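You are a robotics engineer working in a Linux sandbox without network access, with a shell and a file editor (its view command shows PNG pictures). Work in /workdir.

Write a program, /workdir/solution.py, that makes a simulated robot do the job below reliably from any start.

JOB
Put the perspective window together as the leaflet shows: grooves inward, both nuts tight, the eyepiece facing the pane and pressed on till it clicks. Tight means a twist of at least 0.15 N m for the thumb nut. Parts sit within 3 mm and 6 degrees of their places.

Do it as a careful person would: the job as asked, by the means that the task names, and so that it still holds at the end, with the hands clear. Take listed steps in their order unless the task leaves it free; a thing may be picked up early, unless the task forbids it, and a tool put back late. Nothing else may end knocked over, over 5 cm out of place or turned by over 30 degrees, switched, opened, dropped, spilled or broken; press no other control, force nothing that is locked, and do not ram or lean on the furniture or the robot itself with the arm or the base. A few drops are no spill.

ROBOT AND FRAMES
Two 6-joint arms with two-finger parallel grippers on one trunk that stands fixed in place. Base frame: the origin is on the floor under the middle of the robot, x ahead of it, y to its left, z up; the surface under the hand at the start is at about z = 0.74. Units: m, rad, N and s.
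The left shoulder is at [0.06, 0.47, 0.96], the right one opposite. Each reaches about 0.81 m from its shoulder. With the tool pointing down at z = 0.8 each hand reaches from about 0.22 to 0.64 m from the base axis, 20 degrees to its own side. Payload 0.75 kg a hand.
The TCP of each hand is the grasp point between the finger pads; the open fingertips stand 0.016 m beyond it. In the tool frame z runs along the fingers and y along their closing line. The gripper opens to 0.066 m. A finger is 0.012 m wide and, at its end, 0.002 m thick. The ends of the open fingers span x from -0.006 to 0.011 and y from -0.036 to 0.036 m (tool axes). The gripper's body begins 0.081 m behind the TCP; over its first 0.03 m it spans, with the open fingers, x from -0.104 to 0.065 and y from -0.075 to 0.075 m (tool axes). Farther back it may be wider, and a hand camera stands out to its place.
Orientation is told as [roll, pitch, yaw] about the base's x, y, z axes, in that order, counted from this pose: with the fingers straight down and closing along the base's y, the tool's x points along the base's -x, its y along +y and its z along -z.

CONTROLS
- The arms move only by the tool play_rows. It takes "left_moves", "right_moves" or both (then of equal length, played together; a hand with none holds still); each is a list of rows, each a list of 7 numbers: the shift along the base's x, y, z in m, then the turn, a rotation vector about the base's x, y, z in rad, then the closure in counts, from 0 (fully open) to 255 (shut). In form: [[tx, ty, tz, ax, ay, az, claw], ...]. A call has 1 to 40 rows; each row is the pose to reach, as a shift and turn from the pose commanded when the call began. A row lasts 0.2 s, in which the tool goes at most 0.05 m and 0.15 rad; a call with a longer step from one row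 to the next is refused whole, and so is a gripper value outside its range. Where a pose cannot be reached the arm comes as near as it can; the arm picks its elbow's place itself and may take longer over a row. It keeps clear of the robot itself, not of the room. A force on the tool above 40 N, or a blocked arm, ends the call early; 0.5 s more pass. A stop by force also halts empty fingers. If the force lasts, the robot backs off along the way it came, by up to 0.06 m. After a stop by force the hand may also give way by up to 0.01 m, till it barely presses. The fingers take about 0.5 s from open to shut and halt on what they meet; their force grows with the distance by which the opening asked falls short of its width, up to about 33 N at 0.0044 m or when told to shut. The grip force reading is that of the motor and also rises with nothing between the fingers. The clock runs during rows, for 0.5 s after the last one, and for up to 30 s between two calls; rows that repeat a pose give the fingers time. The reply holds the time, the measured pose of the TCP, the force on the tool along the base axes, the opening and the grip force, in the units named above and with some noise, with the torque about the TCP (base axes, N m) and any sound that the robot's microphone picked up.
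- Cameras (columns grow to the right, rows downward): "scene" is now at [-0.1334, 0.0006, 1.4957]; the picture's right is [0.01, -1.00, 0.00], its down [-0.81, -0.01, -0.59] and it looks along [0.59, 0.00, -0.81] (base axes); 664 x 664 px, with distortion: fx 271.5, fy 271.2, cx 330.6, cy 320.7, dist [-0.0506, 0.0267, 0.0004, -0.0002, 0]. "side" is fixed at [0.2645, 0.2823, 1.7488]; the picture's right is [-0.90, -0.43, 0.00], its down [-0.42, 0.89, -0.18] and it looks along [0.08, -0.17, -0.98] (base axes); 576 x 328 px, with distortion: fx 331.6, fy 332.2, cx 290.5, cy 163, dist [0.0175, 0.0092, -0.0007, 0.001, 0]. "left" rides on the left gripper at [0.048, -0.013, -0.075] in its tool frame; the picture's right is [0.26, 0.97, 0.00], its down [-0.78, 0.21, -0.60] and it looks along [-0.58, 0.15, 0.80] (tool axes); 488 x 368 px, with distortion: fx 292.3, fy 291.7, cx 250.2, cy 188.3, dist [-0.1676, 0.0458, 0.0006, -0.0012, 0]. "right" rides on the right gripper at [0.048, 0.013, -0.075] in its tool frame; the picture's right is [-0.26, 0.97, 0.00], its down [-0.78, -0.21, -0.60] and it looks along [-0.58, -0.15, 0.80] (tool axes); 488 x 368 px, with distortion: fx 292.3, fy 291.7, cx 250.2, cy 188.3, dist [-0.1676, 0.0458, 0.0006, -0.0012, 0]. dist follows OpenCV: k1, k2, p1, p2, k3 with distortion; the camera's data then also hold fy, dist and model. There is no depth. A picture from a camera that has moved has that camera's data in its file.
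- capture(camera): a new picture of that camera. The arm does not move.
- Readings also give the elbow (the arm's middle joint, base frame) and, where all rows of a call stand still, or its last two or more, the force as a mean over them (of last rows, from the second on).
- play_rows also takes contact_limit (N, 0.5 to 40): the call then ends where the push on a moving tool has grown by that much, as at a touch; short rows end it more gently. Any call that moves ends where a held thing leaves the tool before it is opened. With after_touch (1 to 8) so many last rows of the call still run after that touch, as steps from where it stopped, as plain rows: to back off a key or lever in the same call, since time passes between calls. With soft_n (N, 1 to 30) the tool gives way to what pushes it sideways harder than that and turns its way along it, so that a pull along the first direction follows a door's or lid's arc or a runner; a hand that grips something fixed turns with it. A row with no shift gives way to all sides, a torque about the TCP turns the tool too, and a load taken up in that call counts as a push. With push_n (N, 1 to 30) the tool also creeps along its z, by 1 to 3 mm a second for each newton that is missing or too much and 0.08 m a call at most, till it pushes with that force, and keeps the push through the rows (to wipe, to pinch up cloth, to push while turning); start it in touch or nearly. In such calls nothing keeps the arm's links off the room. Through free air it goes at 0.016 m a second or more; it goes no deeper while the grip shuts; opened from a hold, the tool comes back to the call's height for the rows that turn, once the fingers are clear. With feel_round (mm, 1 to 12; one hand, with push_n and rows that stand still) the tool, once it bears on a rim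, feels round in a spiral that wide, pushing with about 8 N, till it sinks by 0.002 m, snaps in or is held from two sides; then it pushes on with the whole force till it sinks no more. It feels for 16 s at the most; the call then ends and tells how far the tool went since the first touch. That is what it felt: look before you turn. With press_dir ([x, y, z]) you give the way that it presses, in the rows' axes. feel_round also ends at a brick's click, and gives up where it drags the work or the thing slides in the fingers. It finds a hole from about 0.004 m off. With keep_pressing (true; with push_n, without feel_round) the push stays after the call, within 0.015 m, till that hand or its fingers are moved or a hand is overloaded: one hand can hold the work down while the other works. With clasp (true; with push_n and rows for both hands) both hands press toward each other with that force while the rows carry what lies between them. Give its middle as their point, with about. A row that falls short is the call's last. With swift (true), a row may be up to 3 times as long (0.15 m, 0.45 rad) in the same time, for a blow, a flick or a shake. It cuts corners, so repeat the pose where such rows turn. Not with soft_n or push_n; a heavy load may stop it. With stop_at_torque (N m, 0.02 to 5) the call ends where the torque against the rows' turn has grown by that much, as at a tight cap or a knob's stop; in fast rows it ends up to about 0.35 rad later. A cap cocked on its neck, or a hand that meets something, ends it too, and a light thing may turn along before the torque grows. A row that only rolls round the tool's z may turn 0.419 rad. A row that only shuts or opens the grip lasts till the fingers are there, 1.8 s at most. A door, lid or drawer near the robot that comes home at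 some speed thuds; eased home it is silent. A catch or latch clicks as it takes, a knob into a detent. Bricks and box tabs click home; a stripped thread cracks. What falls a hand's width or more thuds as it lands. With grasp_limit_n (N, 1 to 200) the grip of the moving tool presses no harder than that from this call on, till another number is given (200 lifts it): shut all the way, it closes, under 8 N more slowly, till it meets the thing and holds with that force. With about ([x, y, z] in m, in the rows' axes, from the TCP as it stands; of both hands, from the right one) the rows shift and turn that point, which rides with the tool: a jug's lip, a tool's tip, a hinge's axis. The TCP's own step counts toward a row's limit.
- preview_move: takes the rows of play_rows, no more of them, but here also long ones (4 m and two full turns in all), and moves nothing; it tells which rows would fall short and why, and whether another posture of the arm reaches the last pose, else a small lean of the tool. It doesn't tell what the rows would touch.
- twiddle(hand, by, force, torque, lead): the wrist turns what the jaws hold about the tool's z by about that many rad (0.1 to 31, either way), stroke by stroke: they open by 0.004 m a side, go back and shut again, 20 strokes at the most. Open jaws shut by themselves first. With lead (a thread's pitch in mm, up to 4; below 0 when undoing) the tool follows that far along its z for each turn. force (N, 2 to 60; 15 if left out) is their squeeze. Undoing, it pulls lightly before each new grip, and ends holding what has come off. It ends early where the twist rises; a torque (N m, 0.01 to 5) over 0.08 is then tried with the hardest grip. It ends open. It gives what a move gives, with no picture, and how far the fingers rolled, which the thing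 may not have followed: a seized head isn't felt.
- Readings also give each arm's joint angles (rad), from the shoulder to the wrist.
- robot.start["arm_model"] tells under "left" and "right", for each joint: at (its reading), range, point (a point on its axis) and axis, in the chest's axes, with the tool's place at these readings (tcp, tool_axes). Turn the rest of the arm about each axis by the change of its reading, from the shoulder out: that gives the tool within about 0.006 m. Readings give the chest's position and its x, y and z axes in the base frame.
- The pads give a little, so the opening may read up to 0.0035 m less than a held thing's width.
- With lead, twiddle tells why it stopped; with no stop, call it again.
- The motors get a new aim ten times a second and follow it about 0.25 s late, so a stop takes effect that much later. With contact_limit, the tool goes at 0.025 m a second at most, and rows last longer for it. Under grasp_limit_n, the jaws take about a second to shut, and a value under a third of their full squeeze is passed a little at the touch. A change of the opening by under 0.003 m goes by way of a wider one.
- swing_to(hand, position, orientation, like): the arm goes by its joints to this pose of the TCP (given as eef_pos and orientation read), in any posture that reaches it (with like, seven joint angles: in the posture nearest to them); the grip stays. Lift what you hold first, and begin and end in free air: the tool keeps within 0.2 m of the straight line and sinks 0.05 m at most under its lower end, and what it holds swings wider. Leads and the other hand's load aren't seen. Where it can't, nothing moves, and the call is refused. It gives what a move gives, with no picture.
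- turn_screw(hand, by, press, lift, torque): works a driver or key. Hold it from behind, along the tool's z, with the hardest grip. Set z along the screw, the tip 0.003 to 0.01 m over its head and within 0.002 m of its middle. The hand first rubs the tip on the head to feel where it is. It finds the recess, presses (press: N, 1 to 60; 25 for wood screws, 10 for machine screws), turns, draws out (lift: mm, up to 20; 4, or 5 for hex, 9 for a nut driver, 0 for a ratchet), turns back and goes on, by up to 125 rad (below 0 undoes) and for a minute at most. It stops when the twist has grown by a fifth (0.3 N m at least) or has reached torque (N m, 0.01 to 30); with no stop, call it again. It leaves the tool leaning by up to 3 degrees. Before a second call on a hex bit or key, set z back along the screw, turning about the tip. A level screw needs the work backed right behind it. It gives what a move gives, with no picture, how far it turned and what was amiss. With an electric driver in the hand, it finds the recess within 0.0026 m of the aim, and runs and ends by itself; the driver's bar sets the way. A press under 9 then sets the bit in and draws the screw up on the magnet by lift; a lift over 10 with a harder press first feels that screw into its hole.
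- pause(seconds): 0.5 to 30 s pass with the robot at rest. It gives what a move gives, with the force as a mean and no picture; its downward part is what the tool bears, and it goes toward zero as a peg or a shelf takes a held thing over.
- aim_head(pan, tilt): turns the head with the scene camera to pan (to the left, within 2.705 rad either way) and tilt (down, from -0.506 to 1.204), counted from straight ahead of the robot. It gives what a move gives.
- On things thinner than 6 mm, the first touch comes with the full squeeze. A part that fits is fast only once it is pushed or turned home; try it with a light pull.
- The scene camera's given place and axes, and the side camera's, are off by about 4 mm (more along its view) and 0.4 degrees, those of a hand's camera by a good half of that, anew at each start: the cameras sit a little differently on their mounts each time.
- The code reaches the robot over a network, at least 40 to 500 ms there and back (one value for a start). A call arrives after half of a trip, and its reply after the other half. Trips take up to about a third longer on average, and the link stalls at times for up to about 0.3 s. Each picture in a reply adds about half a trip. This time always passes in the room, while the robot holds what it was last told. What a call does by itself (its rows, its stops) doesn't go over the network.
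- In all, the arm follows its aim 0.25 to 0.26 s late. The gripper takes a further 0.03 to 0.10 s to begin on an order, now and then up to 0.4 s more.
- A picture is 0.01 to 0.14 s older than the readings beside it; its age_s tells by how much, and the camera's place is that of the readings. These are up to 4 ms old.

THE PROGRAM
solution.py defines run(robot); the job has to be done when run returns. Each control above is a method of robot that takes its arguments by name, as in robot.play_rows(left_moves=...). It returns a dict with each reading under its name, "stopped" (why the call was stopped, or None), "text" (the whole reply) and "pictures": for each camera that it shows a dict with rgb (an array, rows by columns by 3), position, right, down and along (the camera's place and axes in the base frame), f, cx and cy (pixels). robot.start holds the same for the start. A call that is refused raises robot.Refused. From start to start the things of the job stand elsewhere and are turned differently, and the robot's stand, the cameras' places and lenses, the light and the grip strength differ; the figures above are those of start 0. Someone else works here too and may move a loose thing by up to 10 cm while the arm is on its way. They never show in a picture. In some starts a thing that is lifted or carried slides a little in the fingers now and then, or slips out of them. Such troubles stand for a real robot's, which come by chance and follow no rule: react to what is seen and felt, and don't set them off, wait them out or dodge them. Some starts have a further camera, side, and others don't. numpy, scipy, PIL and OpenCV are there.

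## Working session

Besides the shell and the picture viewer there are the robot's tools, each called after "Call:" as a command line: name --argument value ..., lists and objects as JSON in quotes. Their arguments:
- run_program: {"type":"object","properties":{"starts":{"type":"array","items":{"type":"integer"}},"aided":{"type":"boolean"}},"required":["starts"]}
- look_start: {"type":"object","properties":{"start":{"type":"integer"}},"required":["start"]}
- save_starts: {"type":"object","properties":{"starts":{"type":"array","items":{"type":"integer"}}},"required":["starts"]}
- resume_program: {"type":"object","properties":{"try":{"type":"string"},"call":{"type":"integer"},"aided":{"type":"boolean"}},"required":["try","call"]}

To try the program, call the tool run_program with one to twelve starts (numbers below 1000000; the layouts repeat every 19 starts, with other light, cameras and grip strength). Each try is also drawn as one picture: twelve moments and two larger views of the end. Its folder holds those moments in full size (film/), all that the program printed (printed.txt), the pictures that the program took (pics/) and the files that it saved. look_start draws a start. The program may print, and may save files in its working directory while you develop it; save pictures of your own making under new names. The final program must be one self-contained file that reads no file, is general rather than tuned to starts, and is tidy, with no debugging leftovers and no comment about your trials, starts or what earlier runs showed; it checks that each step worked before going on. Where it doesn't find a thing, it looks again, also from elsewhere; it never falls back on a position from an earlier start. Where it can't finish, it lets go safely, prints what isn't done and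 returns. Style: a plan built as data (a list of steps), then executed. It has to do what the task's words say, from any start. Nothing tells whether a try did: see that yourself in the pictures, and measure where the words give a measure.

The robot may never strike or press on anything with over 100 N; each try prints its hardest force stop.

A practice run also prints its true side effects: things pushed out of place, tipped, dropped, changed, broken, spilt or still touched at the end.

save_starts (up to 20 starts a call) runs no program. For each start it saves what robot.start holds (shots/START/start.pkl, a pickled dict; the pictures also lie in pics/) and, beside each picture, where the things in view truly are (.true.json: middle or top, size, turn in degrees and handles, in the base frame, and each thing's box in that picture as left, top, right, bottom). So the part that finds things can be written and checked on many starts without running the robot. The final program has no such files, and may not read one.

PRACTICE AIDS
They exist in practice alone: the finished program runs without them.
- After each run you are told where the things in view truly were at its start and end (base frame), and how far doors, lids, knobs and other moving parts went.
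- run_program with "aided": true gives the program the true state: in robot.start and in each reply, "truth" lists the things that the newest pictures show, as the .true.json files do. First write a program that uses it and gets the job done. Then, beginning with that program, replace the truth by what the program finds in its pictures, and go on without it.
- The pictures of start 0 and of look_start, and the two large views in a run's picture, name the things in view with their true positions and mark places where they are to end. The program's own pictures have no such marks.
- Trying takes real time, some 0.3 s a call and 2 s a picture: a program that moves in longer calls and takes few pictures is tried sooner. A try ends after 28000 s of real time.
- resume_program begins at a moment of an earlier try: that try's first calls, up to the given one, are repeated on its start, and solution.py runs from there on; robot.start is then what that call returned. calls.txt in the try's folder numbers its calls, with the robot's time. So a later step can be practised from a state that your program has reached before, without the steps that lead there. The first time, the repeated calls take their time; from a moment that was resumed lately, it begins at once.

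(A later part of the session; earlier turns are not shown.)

```bash
cd /workdir && cat src/12_layout.py src/13_plan.py
```

```text
# ---------------------------------------------------------------- making room and bringing things within reach

BASE_HALF = np.array([0.105, 0.078])
TIP = 0.016 * UP  # the fingertips, in the tool's frame
SQUEEZE = 5.0
OVERHANG = 0.006


def overhang(job, bases):
    return -inset(job.table, apply_each(bases, grid((-1, 2, 2), (-1, 2, 2), (0, 1)) * [*BASE_HALF, 0])).min(-1)


def slide(job, start, ends, shares):
    """Poses of the base (share, end) on its way, which swerves where a corner would pass over the table's front edge."""
    shares = np.reshape(shares, (-1, 1))
    x, y = (start[i, 3] + shares * (ends[..., i, 3] - start[i, 3]) for i in (0, 1))
    yaw = yaw_of(start) + shares * wrap(yaw_of(ends) - yaw_of(start))
    allowed = np.maximum(OVERHANG, overhang(job, start) * (1 - shares))
    return flat(x + (overhang(job, flat(x, y, TABLE, yaw)) - allowed).clip(0), y, TABLE, yaw)


def base_gaps(bases, points):
    """Distance of each point from the base's outline, for each pose of the base."""
    local = (points[:, :2] - bases[..., None, :2, 3]) @ bases[..., :2, :2]
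    return norm((abs(local) - BASE_HALF).clip(0))


def footprint(world, name):
    points = apply(world.where(name), world.things[name].shape.skin(0.02))
    return np.unique(points[:, :2].round(2), axis=0)


def strangers(job):
    """What stands on the table apart from the base."""
    return [t for t in job.world.known() if job.world.root(t.name) != 'base' and t.parent not in SIDES]


def movable(job):
    """The small parts that a hand could take out of the way."""
    return [t for t in strangers(job) if t.kind in PORTABLE and min(taking_costs(job, t.name, side).min() for side in SIDES) < 3]


def work_costs(job, bases):
    """How hard the remaining steps are with the base at each pose."""
    total = np.zeros(len(bases))
    for seat in sorted(set(SEATS) - set(job.fitted), key=lambda seat: SEATS[seat][0] != 'nut'):
        kind, some, options = SEATS[seat][0], total < 6, []
        for side in SIDES:
            taking = np.min([taking_costs(job, name, side) for name in loose_parts(job, kind)], 0)
            taking = np.minimum(taking, 0.5) if kind in PORTABLE else taking
            if kind == 'nut':
                options.append(turning_costs(seat, side, bases[some]) + taking.min())
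            elif np.isfinite(taking).any():
                options.append((seating_costs(seat, side, bases[some]) + taking).min((1, 2)))
        total[some] += np.min(options, 0) if options else np.inf
    return total


def choose_stand(job):
    """Where the base should stand, or None if it stands well enough."""
    world, now = job.world, job.world.where('base')
    x, y, yaw = grid((0.3, 0.54, 0.02), (-0.2, 0.21, 0.025), (0, 6.2, np.pi / 12)).T
    bases = flat(x, y, TABLE, yaw)
    swing = abs(wrap(yaw - yaw_of(now)))
    costs = 0.7 + 0.5 * job.setbacks + 3 * norm(bases[:, :2, 3] - now[:2, 3]) + 0.3 * swing + 0.4 * (swing > 1.3)
    costs += np.where(overhang(job, bases) > OVERHANG, np.inf, 20 * (overhang(job, bases) + 0.02).clip(0))
    small = movable(job)
    for thing in strangers(job):
        some, points = np.isfinite(costs), footprint(world, thing.name)
        gaps = base_gaps(slide(job, now, bases[some], np.linspace(0.15, 1, 6)), points).min((0, 2))
        if thing in small:
            costs[some] += 0.5 * (gaps < 0.035)
        else:
            least = min(0.02, base_gaps(now, points).min() - 0.003)
            costs[some] += np.where(gaps < least, np.inf, 20 * (0.04 - gaps).clip(0))
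    some = np.isfinite(costs)
    bases = np.concatenate([[now], bases[some]])
    costs = np.r_[200 * max(overhang(job, now) - 0.018, 0), costs[some]]
    costs += work_costs(job, np.concatenate([[now], pose((0.008, 0, 0)) @ bases[1:]]))
    if not np.isfinite(costs.min()):
        raise Trouble('there is no place for the base from which the parts are within reach')
    print('stand', costs[0], costs.min(), bases[costs.argmin()][:2, 3] * 1000, np.degrees(yaw_of(bases[costs.argmin()])))  # dev
    return bases[costs.argmin()] if costs.argmin() else None


@dataclass
class Pinch:
    """How the shut fingers of one hand bear on an edge of the base."""
    side: str
    line: np.ndarray  # a frame on the base, whose y axis runs out through both fingertips
    reach: float  # where on that axis the edge is
    swivel: float
    lean: float

    def tools(self, bases, gap):
        tools = bases @ self.line @ pose((0, self.reach + np.sign(self.reach) * gap, 0.011))
        tools[..., :3, :3] = tool_axes(bearing(tools[..., :3, 3] - SHOULDER[self.side]) + self.swivel, self.lean)
        return tools @ pose(-TIP)


def choose_pinch(job, goal):
    """How two hands can slide the base toward a goal: the pose reached and the two pinches."""
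    world, now, options = job.world, job.world.where('base'), []
    others = world.obstacles(['base'] + [t.name for t in movable(job)])

    def cost(pinch, way):
        tools = pinch.tools(way, 0.01)
        gap = hand_gaps(tools, 0, others, TABLE - 0.01).min()
        if gap < 0.003 or hand_gaps(tools[:1], 0, [(SHAPES['base'], now)], 0) < -0.003:
            return np.inf
        return reach_costs(pinch.side, tools, (0, 0.05)).max() + abs(pinch.lean - 0.35) + 0.3 * abs(pinch.swivel) + 40 * max(0.01 - gap, 0)

    for share, k, offset in itertools.product((1, 0.8, 0.6, 0.45, 0.3), range(4), (0, 0.55, -0.55)):
        way, line = slide(job, now, goal, np.linspace(0, share, 5))[:, 0], turned(4)[k] @ pose((offset * BASE_HALF[k % 2], 0, 0))
        slant = 1 - (way @ line)[:, 1, 1].min()
        total = 3 * (1 - share) + slant + 0.4 * abs(offset)
        if slant < 0.7 and total < min([option[0] for option in options], default=np.inf):
            pinches = [min((Pinch(side, line, sign * BASE_HALF[1 - k % 2], swivel, lean) for swivel in (0, 0.6, -0.6)
                            for lean in (0.15, 0.35, 0.55, 0.75)), key=lambda pinch: cost(pinch, way))
                       for side, sign in zip(SIDES, (1, -1))]
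            left, right = (solve(pinch.side, pinch.tools(way[::2], 0)) for pinch in pinches)
            if all(world.clearance('left', a, 0, obstacles=(), other=[b]) > -0.005 for a, b in zip(left, right)):
                options.append((total + sum(cost(pinch, way) for pinch in pinches), way[-1], pinches))
    if not np.isfinite(min([option[0] for option in options], default=np.inf)):
        raise Trouble('the hands cannot get at the base to move it')
    return min(options, key=lambda option: option[0])[1:]


def slide_base(job, end, pinches):
    """Pinches the base between the shut fingers of both hands and slides it over the table."""
    world, line, forces = job.world, pinches[0].line, dict.fromkeys(SIDES, FREE)

    def both(legs):
        """Leads both hands through legs of (pose of the base, gap, squeeze, rows)."""
        moves = {}
        for p in pinches:
            arm = job.arms[p.side]
            own = [(p.tools(m, gap), -np.sign(p.reach) * squeeze * (m @ line)[:3, 1], rows) for m, gap, squeeze, rows in legs]
            aims = arm.lead(own, TIP, forces[p.side])
            moves[p.side + '_moves'], forces[p.side] = arm.rows(aims + aims[-1:]), own[-1][1]
        if job.call('play_rows', **moves)['stopped']:
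            raise Trouble('the hands were stopped at the base')

    def felt():
        """Where the base is by the fingertips, and by how much they are too close for holding it."""
        left, right = (apply(job.arms[side].tool, TIP) for side in SIDES)
        middle = flat(*(left + right)[:2] / 2, TABLE, bearing(left - right) - np.pi / 2)
        return middle @ inv(line), 2 * pinches[0].reach - norm(left - right)

    for p in pinches:
        job.arms[p.side].travel(raised(p.tools(world.where('base'), 0.012), 0.05))
    if not [side for side in SIDES if 'base' in job.look(side)] and 'base' not in job.look('scene'):
        raise Trouble('the base is not recognised from above')
    now = world.where('base')
    for p in pinches:
        job.arms[p.side].grip(255)
        job.arms[p.side].glide(raised(p.tools(now, 0.01), 0.003))
        job.arms[p.side].settle(p.tools(now, 0.01), 0.003, tries=2)
        if job.arms[p.side].tool[2, 3] > p.tools(now, 0.01)[2, 3] + 0.007:
            raise Trouble('the fingers do not get down beside the base')
    world.loosen('base', (0.008, 0.008, 0, 0, 0, 0.08))
    both([(now, 0.002, 0, 4), (now, 0, SQUEEZE, 8)])
    far = np.inf
    for _ in range(4):
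        now, short = felt()
        miss = between(now, end)
        print('   felt', now[:2, 3] * 1000, round(np.degrees(yaw_of(now))), miss[[0, 1, 5]] * 1000, round(short * 1000, 1), np.array([apply(a.tool, TIP)[2] for a in job.arms.values()]) * 1000, job.reply['left_force'], job.reply['right_force'])  # dev
        before, far = far, norm(miss[:2]) + 0.1 * abs(miss[5])
        if far > max(0.025, before - 0.003):
            raise Trouble('the base does not slide')
        if far < 0.007 or short > 0.012:
            break
        # The base trails behind the hands, so they aim a little beyond.
        shares = np.arange(0.007, far + 0.014, 0.007)[:20] / far
        both([(m, 0, SQUEEZE, 1) for m in slide(job, now, end, shares)[:, 0]])
    now = felt()[0]
    world.put('base', None, now, (0.008, 0.008, 0.0002, 0.002, 0.002, 0.08))
    both([(now, 0, 0, 6), (now, 0.012, 0, 3), (raised(now, 0.05), 0.015, 0, 5)])
    for side in SIDES:
        job.park(side)
    if 'base' not in job.look('scene', overview=True) or world.missing():
        job.survey()


def free_spots(job, name, bases, avoid=()):
    """Spots on the table that are clear of everything but a part itself, and the room round each."""
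    spots = grid((0.2, 0.62, 0.025), (-0.5, 0.51, 0.025), (TABLE, 1))
    others = np.vstack([*avoid, *(footprint(job.world, t.name) for t in strangers(job) if t.name != name)])
    room = np.minimum(cdist(spots[:, :2], others).min(1), base_gaps(bases, spots).min(0))
    free = (room > 0.05) & (inset(job.table, spots) > 0.035)
    return spots[free], room[free]


def move_part(job, name, seats, bases, avoid=()):
    """Sets a small part down where it is out of the way of the base and easy to take to one of the seats."""
    world, kind = job.world, job.world.things[name].kind
    spots, room = free_spots(job, name, bases, avoid)
    places = flat(spots[:, :1], spots[:, 1:2], TABLE, np.arange(0, 6.2, np.pi / 4))
    base = 0.5 * norm(spots - world.where(name)[:3, 3]) + 8 * (0.09 - room).clip(0)
    taking = {side: taking_costs(job, name, side) for side in SIDES}
    later = {side: np.min([seating_costs(seat, side, bases[-1]).min(0) for seat in seats], 0) for side in SIDES}
    reach = {side: 0.5 * reach_costs(side, places[:, :, None] @ HANDLING[kind].holds, (0, hover_height(kind))) for side in SIDES}
    onward = np.min([reach[side] + np.minimum(later[side], 1.5 + later[side].min()) for side in SIDES], (0, 3)).clip(0, 6)
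    costs = np.array([reach[side] + 2 * taking[side] + (base[:, None] + onward)[..., None] for side in SIDES])
    for k in np.argsort(costs, None)[:300]:
        s, spot, turn, hold = np.unravel_index(k, costs.shape)
        tool = places[spot, turn] @ HANDLING[kind].holds[hold]
        if np.isfinite(costs.flat[k]) and neighbour_costs(world, name, tool[None])[0] < 0.5:
            print('move', name, SIDES[s], places[spot, turn][:2, 3] * 1000, costs.flat[k], onward[spot, turn])  # dev
            pick(job, name, SIDES[s], HANDLING[kind].holds[hold])
            return set_down(job, name, places[spot, turn])
    raise Trouble('there is no way to move the %s' % name)


def put_aside(job, name):
    """Sets a held part down on a free spot of the table."""
    world, side = job.world, job.world.things[name].parent
    spots, room = free_spots(job, name, world.where('base')[None])
    places = flat(spots[:, :1], spots[:, 1:2], TABLE, yaw_of(turned(8)))
    tools = places @ inv(world.where(name)) @ world.where(side)
    costs = reach_costs(side, tools, (0, 0.05)) - 30 * room.clip(0, 0.12)[:, None]
    set_down(job, name, places.reshape(-1, 4, 4)[costs.argmin()])


def examine(job, name):
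    """A close look at a part from the nearer hand; what only seemed to be that part is dismissed."""
    world, thing = job.world, job.world.things[name]
    for side in sorted(SIDES, key=lambda side: norm(world.where(name)[:3, 3] - SHOULDER[side])):
        job.park(MATE[side])
        seen = job.inspect(side, name, side, (0, 0, HANDLING[thing.kind].height), closely=True)
        if name in seen or thing.parent in seen:
            return
    if thing.vague:
        job.dismissed.append(apply(world.where(name), thing.core))
    world.lose(name)
    raise Trouble('the %s is not recognised from close by' % name)


def stand_base(job):
    """Brings the base to where the hands can do the remaining steps."""
    world = job.world
    for _ in range(8):
        goal = choose_stand(job)
        if goal is None:
            return
        end, pinches = choose_pinch(job, goal)
        way = slide(job, world.where('base'), goal, np.linspace(0, 1, 10))[:, 0]
        tips = np.concatenate([p.tools(slide(job, way[0], end, np.linspace(0, 1, 8))[:, 0], gap) for p in pinches for gap in (0, 0.02)])
        for thing in movable(job):
            m = world.where(thing.name)
            if base_gaps(way[1:], m[None, :3, 3]).min() < 0.04 or hand_gaps(tips, 0, [(thing.shape, m)], 0).min() < 0.015:
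                examine(job, thing.name)
                seats = [seat for seat in SEATS if SEATS[seat][0] == thing.kind and seat not in job.fitted]
                move_part(job, thing.name, seats, way, apply_each(tips, np.outer((0.016, -0.04), UP))[..., :2])
        for side in SIDES:
            job.park(side)
        slide_base(job, end, pinches)
    raise Trouble('the base does not get to where it is needed')


# ---------------------------------------------------------------- the steps

def best_carry(job, name, seat):
    """The easiest way to take a part to a seat: cost, hand and hold."""
    world, kind = job.world, SEATS[seat][0]
    costs = np.array([taking_costs(job, name, side) + seating_costs(seat, side, world.where('base')).min(0) for side in SIDES])
    side, hold = np.unravel_index((costs + job.whim(costs.shape)).argmin(), costs.shape)
    return costs.min(), SIDES[side], HANDLING[kind].holds[hold]


def fetch(job, seat):
    """Gets a part for the seat into a hand, by way of the table if it has to."""
    world, kind = job.world, SEATS[seat][0]
    for name in loose_parts(job, kind):
        if world.things[name].parent in SIDES:
            return name
    if not work_costs(job, world.where('base')[None])[0] < 4:
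        stand_base(job)
    name = min(loose_parts(job, kind), key=lambda name: (min(best_carry(job, name, seat)[0], 9), norm(world.where(name)[:2, 3])))
    for fair in (1.8, 3.0, np.inf):
        examine(job, name)
        cost, side, hold = best_carry(job, name, seat)
        print('carry', name, side, round(cost, 2), hold[:3, 2])  # dev
        if cost < (fair if kind in PORTABLE else np.inf):
            pick(job, name, side, hold)
            return name
        if kind not in PORTABLE:
            break
        move_part(job, name, [seat], world.where('base')[None])
    raise Trouble('the %s cannot be taken to its place' % name)


def fit(job, seat):
    kind, place = SEATS[seat]
    if seat not in job.fitted:
        name, how = fetch(job, seat), HANDLING[kind]
        ways = [Fitting(job, name, seat, home, corner) for home in place @ turned(how.turns) for corner in how.corners]
        way = min(ways, key=lambda way: way.effort() + job.whim())
        if job.setbacks and way.effort() > 10.5 and kind != 'pane':
            put_aside(job, name)
            raise Trouble('the %s cannot be put in as it is held' % name)
        way.put_in()


def clear_hands(job):
    for side in SIDES:
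        job.park(side)


def draw_back(job):
    """Lifts the hands straight off whatever they are at; fingers that hold no part let go first."""
    world = job.world
    for side, arm in job.arms.items():
        for thing in world.carried(side):
            if not holding(arm, thing.kind):
                world.lose(thing.name)
        arm.relax()
        load = world.carried(side)
        if not load and arm.tool[2, 3] < TABLE + 0.2 and arm.width > 0.002:
            arm.grip(claw_for(arm.width + 0.012))
        height = TABLE + 0.2 - min([arm.tool[2, 3]] + [world.where(t.name)[2, 3] for t in load])
        if height > 0:
            arm.play([arm.aim_for(arm.lifted(arm.joints, h)) for h in np.arange(0.01, height + 0.01, 0.01)])
        world.loosen(side, 0.4 * JOINT_ERROR)


def recover(job):
    """Draws the hands back from whatever went wrong and finds what has gone missing."""
    draw_back(job)
    for thing in job.world.known():
        if thing.parent is None:
            job.world.loosen(thing.name, (0.003, 0.003, 0, 0, 0, 0.02))
    job.survey()


def let_go(job):
    """Sets down what is still in a hand and takes the hands away."""
    draw_back(job)
    for side in SIDES:
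        for thing in job.world.carried(side):
            put_aside(job, thing.name)
    clear_hands(job)


@dataclass(frozen=True)
class Step:
    title: str
    action: callable
    seat: str = None


PLAN = [Step('find the parts', Job.survey),
        Step('set the base within reach', stand_base),
        Step('stand the first upright in the base', fit, 'first upright'),
        Step('stand the second upright in the base', fit, 'second upright'),
        Step('slide the pane down the grooves', fit, 'pane'),
        Step('lay the rail over the studs', fit, 'rail'),
        Step('start the first nut', fit, 'first nut'),
        Step('tighten the first nut', tighten, 'first nut'),
        Step('start the second nut', fit, 'second nut'),
        Step('tighten the second nut', tighten, 'second nut'),
        Step('stand the post in the base', fit, 'post'),
        Step('press the eyepiece on', fit, 'eyepiece'),
        Step('take the hands away', clear_hands)]
ATTEMPTS = 7


def pending(job):
    """The steps still to do; a step whose part has left its seat is among them again."""
    job.done = {step for step in job.done if step.seat is None or step.seat in job.fitted}
    return [step for step in PLAN if step not in job.done]


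def attempt(job, step):
    job.setbacks = job.failures[step]
    try:
        if job.upset:
            recover(job)
        job.upset = False
        if step == pending(job)[0]:
            step.action(job, *[step.seat] if step.seat else [])
            job.done.add(step)
    except (Trouble, job.robot.Refused) as trouble:
        print('%s: %s' % (step.title, trouble))
        job.upset = True
        job.failures[step] += 1


def run(robot):
    job = Job(robot)
    while pending(job) and job.failures[pending(job)[0]] < ATTEMPTS:
        attempt(job, pending(job)[0])
    if not pending(job):
        print('The perspective window is put together.')
        return
    print('Not done: %s.' % '; '.join(step.title for step in pending(job)))
    try:
        let_go(job)
    except (Trouble, robot.Refused) as trouble:
        print('The hands are not clear: %s' % trouble)
```

```bash
cd /workdir && cat src/10_hands.py src/11_fitting.py
```

```text
# ---------------------------------------------------------------- taking hold

LEANS = np.arange(-0.9, 0.91, 0.15)


@dataclass
class Handling:
    """How a kind of part is held and put in."""
    height: float  # where it is pinched, above its foot
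    depth: float  # and how far beyond the TCP
    widths: tuple  # its width between the fingers, from each side from which it can be pinched
    turns: int  # in how many turns it fits its seat
    lift: float  # how deep it stands in its holder
    entry: float  # how far above its seat it first touches
    corner: tuple = (0.0, 0.0)  # the corner of its foot that goes in first
    tilt: float = 0.0  # by how much that corner is tipped down
    push: float = 3.0  # the force that sends it home

    @property
    def gape(self):
        return max(self.widths) + 0.024

    @property
    def corners(self):
        return np.unique([(a * self.corner[0], b * self.corner[1], 0.0) for a in (1, -1) for b in (1, -1)], axis=0)

    def holds(self):
        """Tool poses in the part's frame."""
        return np.array([pose((0, 0, self.height), tool_axes(yaw, lean)) @ pose((0, 0, -self.depth))
                         for yaw in yaw_of(turned(len(self.widths))) for lean in LEANS])


HANDLING = {'upright': Handling(0.108, 0.002, (0.020,) * 4, 1, 0.014, TENON, (0.0065, 0.0065), 0.16, 10),
            'pane': Handling(0.09, 0.004, (0.004,) * 2, 2, 0.020, 0.120, (0.0725, 0), 0.06),
            'rail': Handling(0.005, 0.006, (0.020,) * 2, 2, 0.0, 0.021),
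            'nut': Handling(0.0115, 0.009, (0.025,) * 10, 10, 0.0, 0.011),
            'post': Handling(0.036, 0.005, (0.016,) * 4, 4, 0.0, TENON, (0.005, 0.005), 0.2, 10),
            'eyepiece': Handling(0.029, 0.008, (0.006, 0.028) * 2, 2, 0.0, 0.010, push=8)}
SEATS = {'first upright': ('upright', flat(-MORTISE_X, MORTISE_Y, BASE_TOP - TENON)),
         'second upright': ('upright', flat(MORTISE_X, MORTISE_Y, BASE_TOP - TENON, np.pi)),
         'pane': ('pane', flat(0, MORTISE_Y, BASE_TOP)),
         'rail': ('rail', flat(0, MORTISE_Y, BASE_TOP - TENON + UPRIGHT_TOP)),
         'first nut': ('nut', flat(STUD_X - MORTISE_X, MORTISE_Y, BASE_TOP - TENON + UPRIGHT_TOP + RAIL_THICK)),
         'second nut': ('nut', flat(MORTISE_X - STUD_X, MORTISE_Y, BASE_TOP - TENON + UPRIGHT_TOP + RAIL_THICK)),
         'post': ('post', flat(0, SIGHT_Y, BASE_TOP - TENON)),
         'eyepiece': ('eyepiece', flat(0, SIGHT_Y, BASE_TOP - TENON + POST_TOP))}
PORTABLE = ('nut', 'post', 'eyepiece')
TURNING_HEIGHT = 0.0235  # of the TCP above the foot of a nut that it turns


def claw_for(width):
    return int(np.clip(255 * (1 - width / OPEN), 0, 255))


def hover_height(kind):
    """How far above its hold the hand is clear of the part."""
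    return np.max(SHAPES[kind].boxes, (0, 1))[2] - HANDLING[kind].height + 0.035


def hand_gaps(tools, width, obstacles, floor=TABLE):
    """For each tool pose, the least gap between the hand and the floor under it or an obstacle."""
    balls = hand_balls(width)
    centres = apply_each(tools, balls[:, :3])
    gaps = centres[..., 2] - floor
    for shape, m in obstacles:
        near = norm(tools[..., :3, 3] - m[:3, 3]) < np.abs(shape.boxes).max() * 1.8 + 0.2
        gaps[near] = np.minimum(gaps[near], shape.distance(apply(inv(m), centres[near])))
    return (gaps - balls[:, 3]).min(-1)


def reach_costs(side, tools, heights):
    return np.max([strain(solve(side, raised(tools, h))) for h in heights], 0)


def neighbour_costs(world, name, tools):
    """A cost for how near the hand comes, open and shut, to things that have nothing to do with a part."""
    how = HANDLING[world.things[name].kind]
    others = world.obstacles([t.name for t in world.known() if world.root(t.name) == world.root(name)])
    gaps = np.min([hand_gaps(raised(tools, h), width, others, 0) for h in (0, 0.025) for width in (how.gape, min(how.widths))], 0)
    return np.where(gaps > 0.001, 200 * (0.012 - gaps).clip(0), np.inf)


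def taking_costs(job, name, side):
    """The cost of each hold for taking a part up."""
    world, thing = job.world, job.world.things[name]
    how = HANDLING[thing.kind]
    if thing.parent in SIDES:
        return np.zeros(len(how.holds))
    tools = world.where(name) @ how.holds
    costs = 0.5 * reach_costs(side, tools, (0, hover_height(thing.kind))) + 0.7 * (1 + tools[..., 2, 2])
    costs += 30 * np.repeat(np.subtract(how.widths, min(how.widths)), len(LEANS))
    some = np.isfinite(costs)
    gaps = np.min([hand_gaps(raised(tools[some], h), how.gape, world.obstacles([name])) for h in (0, 0.025)], 0)
    costs[some] += np.where(gaps > -0.001, neighbour_costs(world, name, tools[some]), np.inf)
    return costs


def tipped(corner, tilt):
    """The turn about a corner of a part's foot that makes it the lowest one."""
    return pose(corner, rot(np.cross(UP, corner) / max(norm(corner), 1e-9) * tilt)) @ pose(-corner)


@functools.cache
def crowding(seat):
    """For each turn and hold, a cost for how near the hand comes to what has been built by then."""
    (kind, place), home = SEATS[seat], flat(0, 0, TABLE)
    how, built = HANDLING[kind], [('base', np.eye(4)), *list(SEATS.values())[:list(SEATS).index(seat)]]

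    def gaps(part, heights):
        tools = (home @ place @ turned(how.turns) @ part)[:, None] @ how.holds
        return np.min([hand_gaps(raised(tools, h), how.gape, [(SHAPES[k], home @ m) for k, m in built]) for h in heights], 0)

    way_in = how.entry + np.array([0, 0.02, 0.04])
    least = np.minimum(gaps(np.eye(4), [0, *way_in]), np.max([gaps(tipped(c, how.tilt), way_in) for c in how.corners], 0))
    return np.where(least > -0.001, 40 * (min(least.max(), 0.012) - least).clip(0), np.inf)


def seating_costs(seat, side, bases):
    """The cost of each turn and hold (last two axes) for putting a part in, with the base at each pose."""
    kind, place = SEATS[seat]
    how = HANDLING[kind]
    tools = (place @ turned(how.turns))[:, None] @ how.holds
    lean = 1 + tools[..., 2, 2]
    costs, usable = np.zeros(bases.shape[:-2] + lean.shape) + lean + crowding(seat), np.isfinite(crowding(seat))
    costs[..., usable] += reach_costs(side, bases[..., None, :, :] @ tools[usable], (0, how.entry + 0.015))
    if kind == 'upright':
        # It swivels between the pads as it goes in, and the hand has to follow.
        for swivel in span(0.12):
            swung = bases[..., None, :, :] @ tools[usable] @ nudge((0, 0, 0, 0, swivel, 0))
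            costs[..., usable] += 0.4 * np.minimum(reach_costs(side, swung, [0]), 1.5)
    return costs


def turning_costs(seat, side, bases):
    """The cost of turning a nut on its stud, for which the hand has to stand upright over it."""
    return reach_costs(side, bases @ pose(SEATS[seat][1][:3, 3] + TURNING_HEIGHT * UP, FINGERS_DOWN), (-0.003, 0.021))


def loose_parts(job, kind):
    return [t.name for t in job.world.known() if t.kind == kind and t.name not in job.fitted.values()]


def pick(job, name, side, hold):
    world, arm, thing = job.world, job.arms[side], job.world.things[name]
    how, before, rest = HANDLING[thing.kind], world.where(name), thing.parent
    job.go(side, raised(before @ hold, hover_height(thing.kind)), claw_for(how.gape))
    seen = job.look(side, name if rest is None else None)
    if name not in seen and rest not in seen:
        raise Trouble('the %s is not recognised from above' % name)
    if norm(between(before, world.where(name))[3:]) > 0.3:
        raise Trouble('the %s is turned otherwise than it seemed' % name)
    arm.glide(raised(world.where(name) @ hold, 0.002))
    arm.settle(world.where(name) @ hold, 0.0012)
    arm.grip(255, grasp_limit_n=200)
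    if not holding(arm, thing.kind):
        raise Trouble('the fingers did not close on the %s' % name)
    world.unsettle(name, arm.tool, (0.0007, 0.002, 0.0005, 0.02, 0.01, 0.03))
    world.hand_over(name, side)
    # Flat pads put a part midway between them and square to them.
    world.fuse(lambda: world.relative(world.frame(name), world.frame(side)), hold,
               np.diag(1 / np.square([1, 0.0005, 1, 0.01, 10, 10 if thing.kind == 'nut' else 0.01])))
    if rest:
        world.loosen(world.root(rest), (0.002, 0.002, 0, 0, 0, 0.02))
    arm.rise(0.025 + (how.entry if rest == 'base' else how.lift))
    job.look(side)
    keep_hold(job, name)


def holding(arm, kind):
    return any(abs(arm.width - width + 0.001) < min(0.003, width / 2) for width in HANDLING[kind].widths)


def keep_hold(job, name):
    thing = job.world.things[name]
    if not holding(job.arms[thing.parent], thing.kind):
        job.world.lose(name)
        raise Trouble('the %s has slipped out of the fingers' % name)


def set_down(job, name, place):
    world, thing = job.world, job.world.things[name]
    arm, how = job.arms[thing.parent], HANDLING[thing.kind]

    def tool_at(height):
        return raised(place, height) @ inv(world.where(name)) @ arm.tool

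    job.go(arm.side, tool_at(0.025))
    keep_hold(job, name)
    job.look(arm.side)
    arm.work([(tool_at(0.004), FREE, 4), (tool_at(-0.001), -1.5 * UP, 5)])
    arm.grip(claw_for(how.gape))
    m = world.where(name)
    world.put(name, None, flat(*m[:2, 3], TABLE, yaw_of(m)), (0.002, 0.002, 0.0002, 0.002, 0.002, 0.05))
    arm.rise(hover_height(thing.kind))


# ---------------------------------------------------------------- putting in

STROKE = 2.5  # the last joint swings this far to either side
THREAD = 0.006  # a nut takes the thread this far above its seat
PITCH = 0.001
HOVER = 0.0045
BACK = 0.004  # the leading corner is set in this far from the wall
SNUG, TIGHT = 0.15, 0.18  # the twists that end a long stroke and a short one
SEATED = (0.0006, 0.0006, 0.003, 0.02, 0.02, 0.03)


class Fitting:
    """Leads a held part into its seat. Poses of the part are given in the seat's frame."""

    def __init__(self, job, name, seat, home, corner):
        self.job, self.world, self.name, self.seat, self.home = job, job.world, name, seat, home
        thing = self.world.things[name]
        self.arm, self.kind, self.how = job.arms[thing.parent], thing.kind, HANDLING[thing.kind]
        self.ends = np.outer((1, -1), (STUD_SPREAD * (thing.kind in ('pane', 'rail')), 0, 0))
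        self.force, self.drift, self.clicks = FREE, np.zeros(3), job.clicks
        self.corner, self.way = corner, corner / max(norm(corner), 1e-9)

    @property
    def clicked(self):
        return self.kind == 'eyepiece' and self.job.clicks > self.clicks

    @property
    def caught(self):
        """Whether the part has snapped on or taken its thread, and would lift its seat along."""
        return self.clicked or self.kind == 'nut' and self.place[2] < self.how.entry - 0.0028 and norm(self.place[:2]) < 0.006

    @property
    def frame(self):
        return self.world.where('base') @ self.home

    @property
    def place(self):
        """Where the leading corner is, from where it belongs."""
        return apply(inv(self.frame) @ self.world.where(self.name), self.corner) - self.corner

    @property
    def point(self):
        return apply(inv(self.arm.tool) @ self.world.where(self.name), self.corner)

    def effort(self):
        """How awkward this way in is for the arm."""
        arm = self.arm
        postures = solve(arm.side, np.array([self.over(0.03), self.over(0), self.tool_at(FREE)]))
        gap = self.world.clearance(arm.side, postures, load=(), other=()).min()
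        return (min(strain(postures[1:]).max(), 9) - 30 * min(slack(postures[1:]).min(), 0)
                + 0.15 * abs(postures[0] - arm.joints).max() + 100 * max(0.012 - gap, 0) + 20 * (gap < -0.002))

    def tool_at(self, place, tilt=0.0):
        return self.frame @ pose(place) @ tipped(self.corner, tilt) @ inv(self.world.where(self.name)) @ self.arm.tool

    def over(self, gap):
        return self.tool_at((self.how.entry + gap) * UP - BACK * self.way, self.how.tilt)

    def move(self, place, tilt, force, rows):
        force = self.frame[:3, :3] @ force
        reply = self.arm.work([(self.tool_at(place, tilt), force, rows)], self.point, self.force)
        self.force = force
        print('     at', self.place * 1000, rel(self.job, self.name, self.home)[3:], reply.get('heard', ''))  # dev
        if reply['stopped']:
            raise Trouble('the %s would not go in: %s' % (self.name, reply['stopped']))

    def watch(self):
        """Looks at part and base from both hands, and from elsewhere if they do not show."""
        job, arm, mate = self.job, self.arm, MATE[self.arm.side]
        keep_hold(job, self.name)
        seen = {**job.look(arm.side), **job.look(mate)}
        for enough in (0.001, 0.001, 0.0013, 0.0017):
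            print(brief(seen, self.name, 'base'), self.place * 1000, rel(self.job, self.name, self.home)[3:], self.world.doubt('base', self.name) * 1000)  # dev
            if {self.name, 'base'} <= set(seen) and self.world.doubt('base', self.name)[:3].max() < enough:
                return
            ahead = solve(arm.side, np.array([arm.tool, self.over(0), self.tool_at(FREE)]))
            seen.update(job.inspect(mate, self.name, 'base', other=ahead, afresh=True))
        raise Trouble('the %s and the base are not seen well enough' % self.name)

    def approach(self):
        job, arm = self.job, self.arm
        job.go(arm.side, forward(arm.side, arm.lifted(solve(arm.side, self.over(0)), 0.03)))
        keep_hold(job, self.name)
        job.look(arm.side)
        ahead = solve(arm.side, np.array([arm.tool, self.over(0), self.tool_at(FREE)]))
        if self.name not in job.inspect(MATE[arm.side], self.name, 'base', other=ahead):
            self.watch()

    def hold_at(self, target, point):
        """Settles a point of the tool at a target, which is worked out anew after each look."""
        for near in (0.0013, 0.0013, 0.002, 0.002, 0.003):
            self.arm.settle(target(), 0.0008, point, till=lambda: self.caught)
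            self.force = FREE
            if not self.caught:
                self.watch()
            if self.caught or self.arm.miss(target(), point) < near:
                return
        raise Trouble('the %s cannot be held over its place' % self.name)

    def line_up(self):
        hover = HOVER + 0.003 * (self.kind == 'nut')
        self.arm.glide(self.over(hover + 0.004))
        self.hold_at(lambda: self.over(hover), self.point)

    def drop_in(self):
        """Lowers the part straight. Where it meets the rim it is lifted, and lowered again against its drift."""
        entry = self.how.entry
        for _ in range(5):
            self.move((entry - 0.001) * UP - self.drift, 0, -1.5 * UP, 6)
            self.drift = (self.drift + 0.6 * self.place * (1, 1, 0)).clip(-0.0025, 0.0025)
            for push in (2, 3.5):
                if self.place[2] > entry - 0.0035:
                    self.move((entry - 0.004) * UP, 0, -push * UP, 4)
            if self.place[2] < entry - 0.0028:
                return True
            self.move((entry + HOVER) * UP, 0, FREE, 5)
        return False

    def land(self):
        """Sets the leading corner into the mouth of the seat."""
        for push in (1.5, 3):
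            self.move((self.how.entry - 0.001) * UP - BACK * self.way, self.how.tilt, -push * UP, 6)
            if self.place[2] < self.how.entry + 0.0003:
                return

    def tip_in(self):
        """Slides the leading corner of a tenon to one wall and then to the other, and brings the part upright.

        The part swivels between the pads under little force, so that way comes first, while no wall rubs.
        """
        how, mouth, push = self.how, self.how.entry * UP, FREE
        closing = abs((inv(self.frame) @ self.arm.tool)[:3, 1]) > 0.7
        firm, soft = np.sign(self.way) * closing, np.sign(self.way) * ~closing
        self.land()
        while self.place[2] > how.entry - 0.0035 and push @ firm < 1.3:
            if self.place @ soft < 0.0035 and push @ soft < 1.5 and not push @ firm:
                push = push + 0.4 * soft
                self.move(mouth - 0.002 * UP - max(0.002, 0.004 + self.place @ firm) * firm, how.tilt, push - UP, 4)
            else:
                push = push + 0.35 * firm
                self.move(mouth - 0.003 * UP, how.tilt, push - 2 * UP, 4)
        if self.place[2] > how.entry - 0.0025:
            return False
        self.move(self.place * (1, 1, 0) + mouth - 0.006 * UP, 0, -2 * UP, 10)
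        return True

    def thread_in(self):
        """Slides one corner of the pane into its groove, lets the other find its own and brings the pane upright."""
        how, mouth = self.how, self.how.entry * UP
        self.land()
        for push in (0.3, 0.8, 1.2, 1.6, 2.0):
            if self.place[2] < how.entry - 0.003 and self.place @ self.way > -0.001:
                break
            self.move(mouth - 0.003 * UP, how.tilt, push * self.way - 2 * UP, 4)
        if self.place[2] > how.entry - 0.002:
            return False
        level = mouth - 2 * how.corner[0] * how.tilt * UP
        far = apply(inv(self.arm.tool) @ self.world.where(self.name), -self.corner)
        self.hold_at(lambda: self.tool_at(level + 0.002 * self.way + 0.003 * UP, how.tilt), far)
        self.move(level + 0.002 * self.way - 0.005 * UP, how.tilt, -1.5 * UP, 6)
        if not self.is_in():
            return False
        self.move(level - 0.005 * UP, 0, -2 * UP, 10)
        return True

    def is_in(self):
        self.touched()
        self.watch()
        ends = apply(inv(self.frame) @ self.world.where(self.name), self.ends)
        print('   ends', (ends - self.ends).ravel() * 1000)  # dev
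        return ends[:, 2].max() < self.how.entry - 0.002 and norm((ends - self.ends)[:, :2]).max() < 0.006

    def touched(self):
        """The base is light, what stands on it has play, and the pads let the held part tip."""
        world = self.world
        world.loosen('base', (0.002, 0.002, 0, 0, 0, 0.015))
        world.unsettle(self.name, self.arm.tool, (0.0005, 0.0003, 0.0005, 0.015, 0.02, 0.005))
        for name in self.job.fitted.values():
            world.loosen(name, (0.0005, 0.0005, 0, 0.012, 0.012, 0.01))

    def back_off(self):
        self.arm.work([(raised(self.arm.tool, self.how.entry + 0.016 - self.place[2]), FREE, 8)], self.point, self.force)
        self.force = FREE
        self.touched()
        self.job.look(self.arm.side)

    def send_home(self):
        aside = self.place * (1, 1, 0)
        self.move(aside, 0, -2 * UP, 4 + int(self.how.entry / 0.005))
        for push in (self.how.push, 2 * self.how.push):
            self.move(aside, 0, -push * UP, 4)
            if self.clicked if self.kind == 'eyepiece' else self.place[2] < 0.003:
                return self.move(self.place, 0, -min(push / 2, 3) * UP, 3)
        raise Trouble('the %s does not go home' % self.name)

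    def enter(self):
        """Gets the part into the mouth of its seat; a nut slips over its stud as far as the thread."""
        way_in = self.thread_in if self.kind == 'pane' else self.tip_in if self.how.tilt else self.drop_in
        for _ in range(5):
            self.line_up()
            if (self.caught or way_in()) and (self.caught or self.is_in()):
                return
            self.back_off()
        raise Trouble('the %s does not enter' % self.name)

    def put_in(self):
        job, nut = self.job, self.kind == 'nut'
        self.approach()
        self.enter()
        if not nut:
            self.send_home()
        self.touched()
        home = raised(self.home, THREAD * nut)
        self.world.put(self.name, 'base', home, SEATED)
        job.proud[self.seat] = THREAD * nut
        if nut or self.clicked:
            # It is fast now, and must not be pulled at again whatever the pictures show.
            job.fitted[self.seat] = self.name
        self.arm.grip(claw_for(self.how.gape))
        self.arm.rise(hover_height(self.kind))
        check_seat(job, self.name, home, MATE[self.arm.side], 0.004 if nut else 0.002)
        job.fitted[self.seat] = self.name


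def check_seat(job, name, seat, side, proud):
    """Makes sure with the hands' cameras that a part sits in its place, or at most so much above it."""
    world, faults = job.world, 0
    for glance in range(5):
        world.put(name, 'base', seat, SEATED)
        if glance:
            job.park(MATE[side])
        seen = job.inspect(side, name, 'base', afresh=glance > 1) if glance else job.look(side)
        off = between(world.where('base') @ seat, world.where(name))
        print('   sits', brief(seen, name, 'base'), off * 1000, world.doubt('base', name) * 1000)  # dev
        if name in seen and world.doubt('base', name)[2] < 0.001:
            if norm(off[:2]) < 0.0025 and off[2] < proud and norm(off[3:]) < 0.08:
                return world.constrain('base', name, seat, (0.0004, 0.0004, 0.0004, 0.02, 0.02, 0.02))
            faults += 1
        if faults == 2:
            break
        side = MATE[side] if glance == 2 else side
    raise Trouble('the %s does not sit in its place' % name)


class Tightening:
    """Turns a nut down stroke by stroke. The hand presses on it meanwhile, so that the base cannot turn along."""

    def __init__(self, job, seat):
        self.job, self.world, self.seat, self.name = job, job.world, seat, job.fitted[seat]
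        self.arm = job.arms[min(SIDES, key=lambda side: turning_costs(seat, side, job.world.where('base')))]
        self.gape = claw_for(HANDLING['nut'].gape)

    @property
    def place(self):
        """Where the nut is on the base by now."""
        return raised(SEATS[self.seat][1], max(self.job.proud[self.seat], 0))

    @property
    def wound_back(self):
        q = solve(self.arm.side, pose(apply(self.world.where('base') @ self.place, TURNING_HEIGHT * UP), FINGERS_DOWN))
        return forward(self.arm.side, np.r_[q[:5], -STROKE])

    def come_down(self):
        job, side = self.job, self.arm.side
        self.world.put(self.name, 'base', self.place, SEATED)
        job.go(side, raised(self.wound_back, 0.018), self.gape)
        seen = {**job.look(side), **job.look(MATE[side])}
        if 'base' not in seen and 'base' not in job.inspect(MATE[side], 'base', side, afresh=True):
            raise Trouble('the base is not recognised from above')
        self.arm.glide(raised(self.wound_back, 0.001))

    def stroke(self, angle, step, torque):
        """Tells whether the twist has risen by that torque; if so the hand is drawn back."""
        arm = self.arm
        if norm(self.wound_back[:3, 3] - arm.tool[:3, 3]) > 0.0018:
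            arm.settle(self.wound_back, 0.0015, tries=3)
        arm.grip(255, grasp_limit_n=200)
        if not holding(arm, 'nut'):
            raise Trouble('the fingers did not close on the %s' % self.name)
        arm.relax()
        arm.work([(arm.tool, -10 * UP, 4)])
        begun = arm.joints[5]
        reply = arm.roll(arm.aim[5] + angle, step, stop_at_torque=torque)
        print('     stroke', torque, round(self.job.proud[self.seat] * 1000, 2), (arm.tool[:3, 3] - self.wound_back[:3, 3]) * 1000, round(arm.joints[5] - begun, 2), arm.width, reply[arm.side + '_torque'][2], reply[arm.side + '_force'][2], bool(reply['stopped']), reply.get('heard', ''))  # dev
        self.job.proud[self.seat] -= PITCH * (arm.joints[5] - begun) / (2 * np.pi)
        if not reply['stopped']:
            arm.relax()
            arm.grip(claw_for(0.038))
            arm.roll(-STROKE)
            return False
        arm.grip(self.gape)
        arm.rise(0.025)
        self.world.loosen('base', (0.004, 0.004, 0, 0, 0, 0.05))
        if 'torque' not in reply['stopped']:
            raise Trouble('the hand was stopped at the %s' % self.name)
        return True


def tighten(job, seat):
    """Long strokes run the nut down till the twist rises; a short, slow one with a new grip has to confirm that."""
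    work, snug = Tightening(job, seat), False
    work.come_down()
    for _ in range(24):
        short = snug or job.proud[seat] <= 0
        if work.stroke(0.9, 0.05, TIGHT) if short else work.stroke(2 * STROKE, 0.15, SNUG):
            if snug:
                return check_seat(job, work.name, SEATS[seat][1], MATE[work.arm.side], 0.0013)
            snug = True
            work.come_down()
        elif job.proud[seat] > PITCH / 2:
            snug = False
    raise Trouble('the %s does not get tight' % work.name)
```

```bash
cd /workdir && cat dev/full.py dev/build.sh dev/clean.sh && head -60 runs/042_start165/debug.txt | cut -c1-260
```

```text
import time as _t
def truthline(job):
    try: t=truths(job.robot.capture(camera='scene')['truth'])
    except Exception as e: return 'no truth'
    if 'base' not in t: return 'no base'
    out=f"base {t['base'][:2,3]*1000} {np.degrees(yaw_of(t['base'])):.0f} est {between(t['base'],job.world.where('base'))[[0,1,5]]*1000}"
    for seat in list(job.fitted)[-1:]:
        k,m=SEATS[seat]; c=[between(t['base']@m,v) for n,v in t.items() if n.rstrip(' 12')==k]
        if c: d=min(c,key=lambda d:norm(d[:3])); out+=f" {seat} {d[:3]*1000} {np.degrees(d[5]):.0f}"
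    return out
def run(robot):
  t0=_t.time()
  try:
    job=restore(robot,*CK[:2]) if CK else Job(Counted(robot))
    if CK:
        job.done={s for s in PLAN if s.title in getattr(job,'done',()) or not hasattr(job,'failures') and (s.seat in job.fitted or s in PLAN[:2])}; job.failures=Counter(); job.upset=getattr(job,'upset',False)
    while pending(job):
        step=pending(job)[0]; k=PLAN.index(step)
        if job.failures[step]>=ATTEMPTS or k>STOP: break
        d,f=job.done,job.failures; job.done,job.failures={s.title for s in d},None; checkpoint(job,str(k)); job.done,job.failures=d,f
        attempt(job,step); print('**',step.title,step in job.done,truthline(job),f'real {_t.time()-t0:.0f} cpu {_t.process_time():.0f}')
    print('not done' if pending(job) else 'The perspective window is done',k,'t',job.reply['t'])
    if pending(job) and STOP==99: let_go(job)
  finally: savelog()
STOP=99; ATTEMPTS=5
#!/bin/bash
# build.sh script [checkpoint file]  -> solution.py (dev build)
cd /workdir; cat src/*.py dev/aid.py $1 > solution.py
python - "$2" <<'P' >> solution.py
import sys,zlib,base64,re
f=sys.argv[1]
print('CK=',repr((base64.b85encode(zlib.compress(open(f,'rb').read())),int(re.search(r'ck_(\d+)_',f)[1]),re.search(r'ck_\d+_(.*)\.pkl',f)[1])) if f else None)
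P
python -c "import solution"
#!/bin/bash
# final build
cd /workdir; cat src/*.py | grep -v '# dev$' | python -c "import sys; print(sys.stdin.read().rstrip())" > solution.py; python -c "import solution" && wc -l solution.py
== checkpoint 0 call 2 t 2.2
** find the parts True base [515. -78.] -90 est [   3.3   -1.5 3140.2] real 115 cpu 19
== checkpoint 1 call 14 t 41.2
stand inf 3.470596355043602 [380.  -0.] 90.0
move post left [400. 275.] 0.3766385187494129 0.30174944463598397
   MOVED pane holder [-7.4  1.9  1.   9.  -0.6  0.1] 0.57 0.76
   felt [514.3 -80.9] 90 [ 80.9 134.3  -0.1] -10.6 [750.3 749.9] [-4.8, 15.9, 5.1] [-6.5, -17.5, 9.9]
   felt [399.3  -8.9] 90 [ 9.1 19.2 -8.3] -6.5 [749.9 750.4] [9.6, 2.0, -5.2] [8.5, -1.9, -4.7]
   felt [374.5   5.1] 90 [-5.1 -5.5 -7.5] -6.1 [750.1 750.6] [9.3, 3.1, -5.2] [6.7, -2.1, -3.9]
   felt [387.1  -5.7] 91 [ 5.8  7.  -9.6] -6.2 [745.6 750.6] [-8.8, 18.6, 2.7] [2.6, -5.0, -1.4]
stand 1.3816211257427145 1.3816211257427145 [379.7   3.3] 89.58779353864338
** set the base within reach True base [379.   4.] -90 est [   0.7    0.7 3134.4] real 275 cpu 46
== checkpoint 2 call 51 t 143.0
carry upright 2 left 0.16 [-0.3  0.  -1. ]
upright 2:0.70/2 base:0.60/0 [-2.9 -2.7 18.6] [-114.1  113.6   -4. ] [0.2 0.2 0.2 1.9 2.8 3.7]
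     at [-3.8 -4.  14. ] [-115.4  117.6    8.7] 
     at [-1.2 -3.9 14.2] [-119.5  118.     1.5] 
     at [ 0.4 -3.8 13.6] [-119.   115.4   -6.7] 
     at [ 1.9 -3.7 13.7] [-113.1  108.     0.5] 
     at [ 1.4 -4.5 13.6] [-116.8  108.9    2. ] 
     at [-0.2 -4.1 13.3] [-121.8  113.4   -5.7] 
     at [-0.1 -3.6 13.2] [-119.7  113.8    5.3] 
     at [-0.7 -2.1 13.5] [-118.6  115.     2. ] 
     at [-1.  -1.1 13.2] [-116.3  116.4   -5.7] 
upright 2:0.75/1 base:0.62/0 [-3.3 -1.6 19.8] [-112.8  118.5   -1.2] [0.2 0.2 0.2 1.8 2.8 3.7]
upright 2:0.71/0 base:0.63/0 [-4.3 -1.9 17.5] [-109.9  118.6   -0.6] [0.2 0.2 0.2 1.7 3.  3.4]
upright 2:0.74/0 base:0.63/0 [-3.  -1.6 18.4] [-105.4  112.5   -1.7] [0.2 0.2 0.2 1.6 2.7 3.3]
     at [-4.2 -4.1 14.5] [-115.7  120.5    3.3] 
     at [-2.7 -3.9 14.3] [-114.7  111.6    1.6] 
     at [-2.2 -3.4 14.4] [-117.   118.    -6.2] 
     at [-0.4 -2.7 14.4] [-117.4  116.7   -0.3] 
     at [ 1.1 -2.4 14.4] [-112.8  108.6    1.7] 
     at [-0.  -4.  14.2] [-120.7  114.    -7.2] 
     at [-0.2 -4.  14.2] [-120.1  116.7   -0.4] 
     at [ 0.2 -3.5 14. ] [-119.2  114.6    0.2] 
     at [-0.1 -2.7 13.8] [-115.8  116.4    5. ] 
     at [ 0.6 -1.1 13.7] [-110.7  113.8   -1.7] 
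upright 2:0.74/0 base:0.62/0 [-4.8 -1.8 19. ] [-109.   122.6    1.2] [0.2 0.2 0.2 1.7 2.7 3.6]
upright 2:0.71/0 base:0.61/0 [-3.5 -1.5 17. ] [-107.2  115.8   -1.4] [0.2 0.2 0.2 1.6 2.7 3.4]
upright 2:0.70/0 base:0.62/0 [-4.4 -2.7 18.8] [-108.4  117.1    1.7] [0.2 0.2 0.2 1.6 2.7 3.4]
     at [-4.3 -4.9 14.1] [-118.3  120.6    2.8] 
     at [-2.9 -3.1 14.3] [-117.7  121.1   -6.2] 
     at [-0.5 -3.5 14.4] [-119.2  115.6    2.8] 
     at [ 0.7 -3.8 14.4] [-118.   113.8   -1.6] 
     at [ 1.  -3.9 14.3] [-118.   111.8   -0.7] 
     at [ 1.8 -4.  14.1] [-116.6  108.4    6.6] 
     at [ 0.4 -3.8 14.2] [-118.2  113.6    2.4] 
     at [ 0.7 -3.1 14.1] [-116.3  111.7    1.8] 
     at [ 0.9 -2.  13.6] [-113.5  110.6    2.9] 
upright 2:0.69/1 base:0.62/0 [-4.  -2.7 17.8] [-111.4  120.2    2.7] [0.2 0.2 0.2 1.6 2.5 3.6]
     at [-4.1 -4.6 14.2] [-120.9  117.5   -0.4] 
     at [-2.3 -4.1 14.3] [-122.6  125.6   -2.7] 
     at [-1.3 -3.9 14. ] [-116.5  121.1    6.5] 
     at [-0. -4. 14.] [-117.7  114.7   -4.3] 
     at [ 1.2 -5.7 13.9] [-121.2  111.     7.2] 
     at [ 0.8 -6.1 13.8] [-126.7  114.3    1.6] 
     at [ 1.3 -4.6 13.7] [-120.8  112.5   -0.8] 
     at [ 2.4 -3.2 13.4] [-114.6  109.1    8.5] 
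     at [ 2.1 -2.3 13.4] [-111.5  110.3    4.9] 
upright 2:0.72/2 base:0.62/0 [-2.8 -2.3 19.5] [-113.3  117.     0.4] [0.2 0.2 0.2 1.6 2.4 3.7]
```

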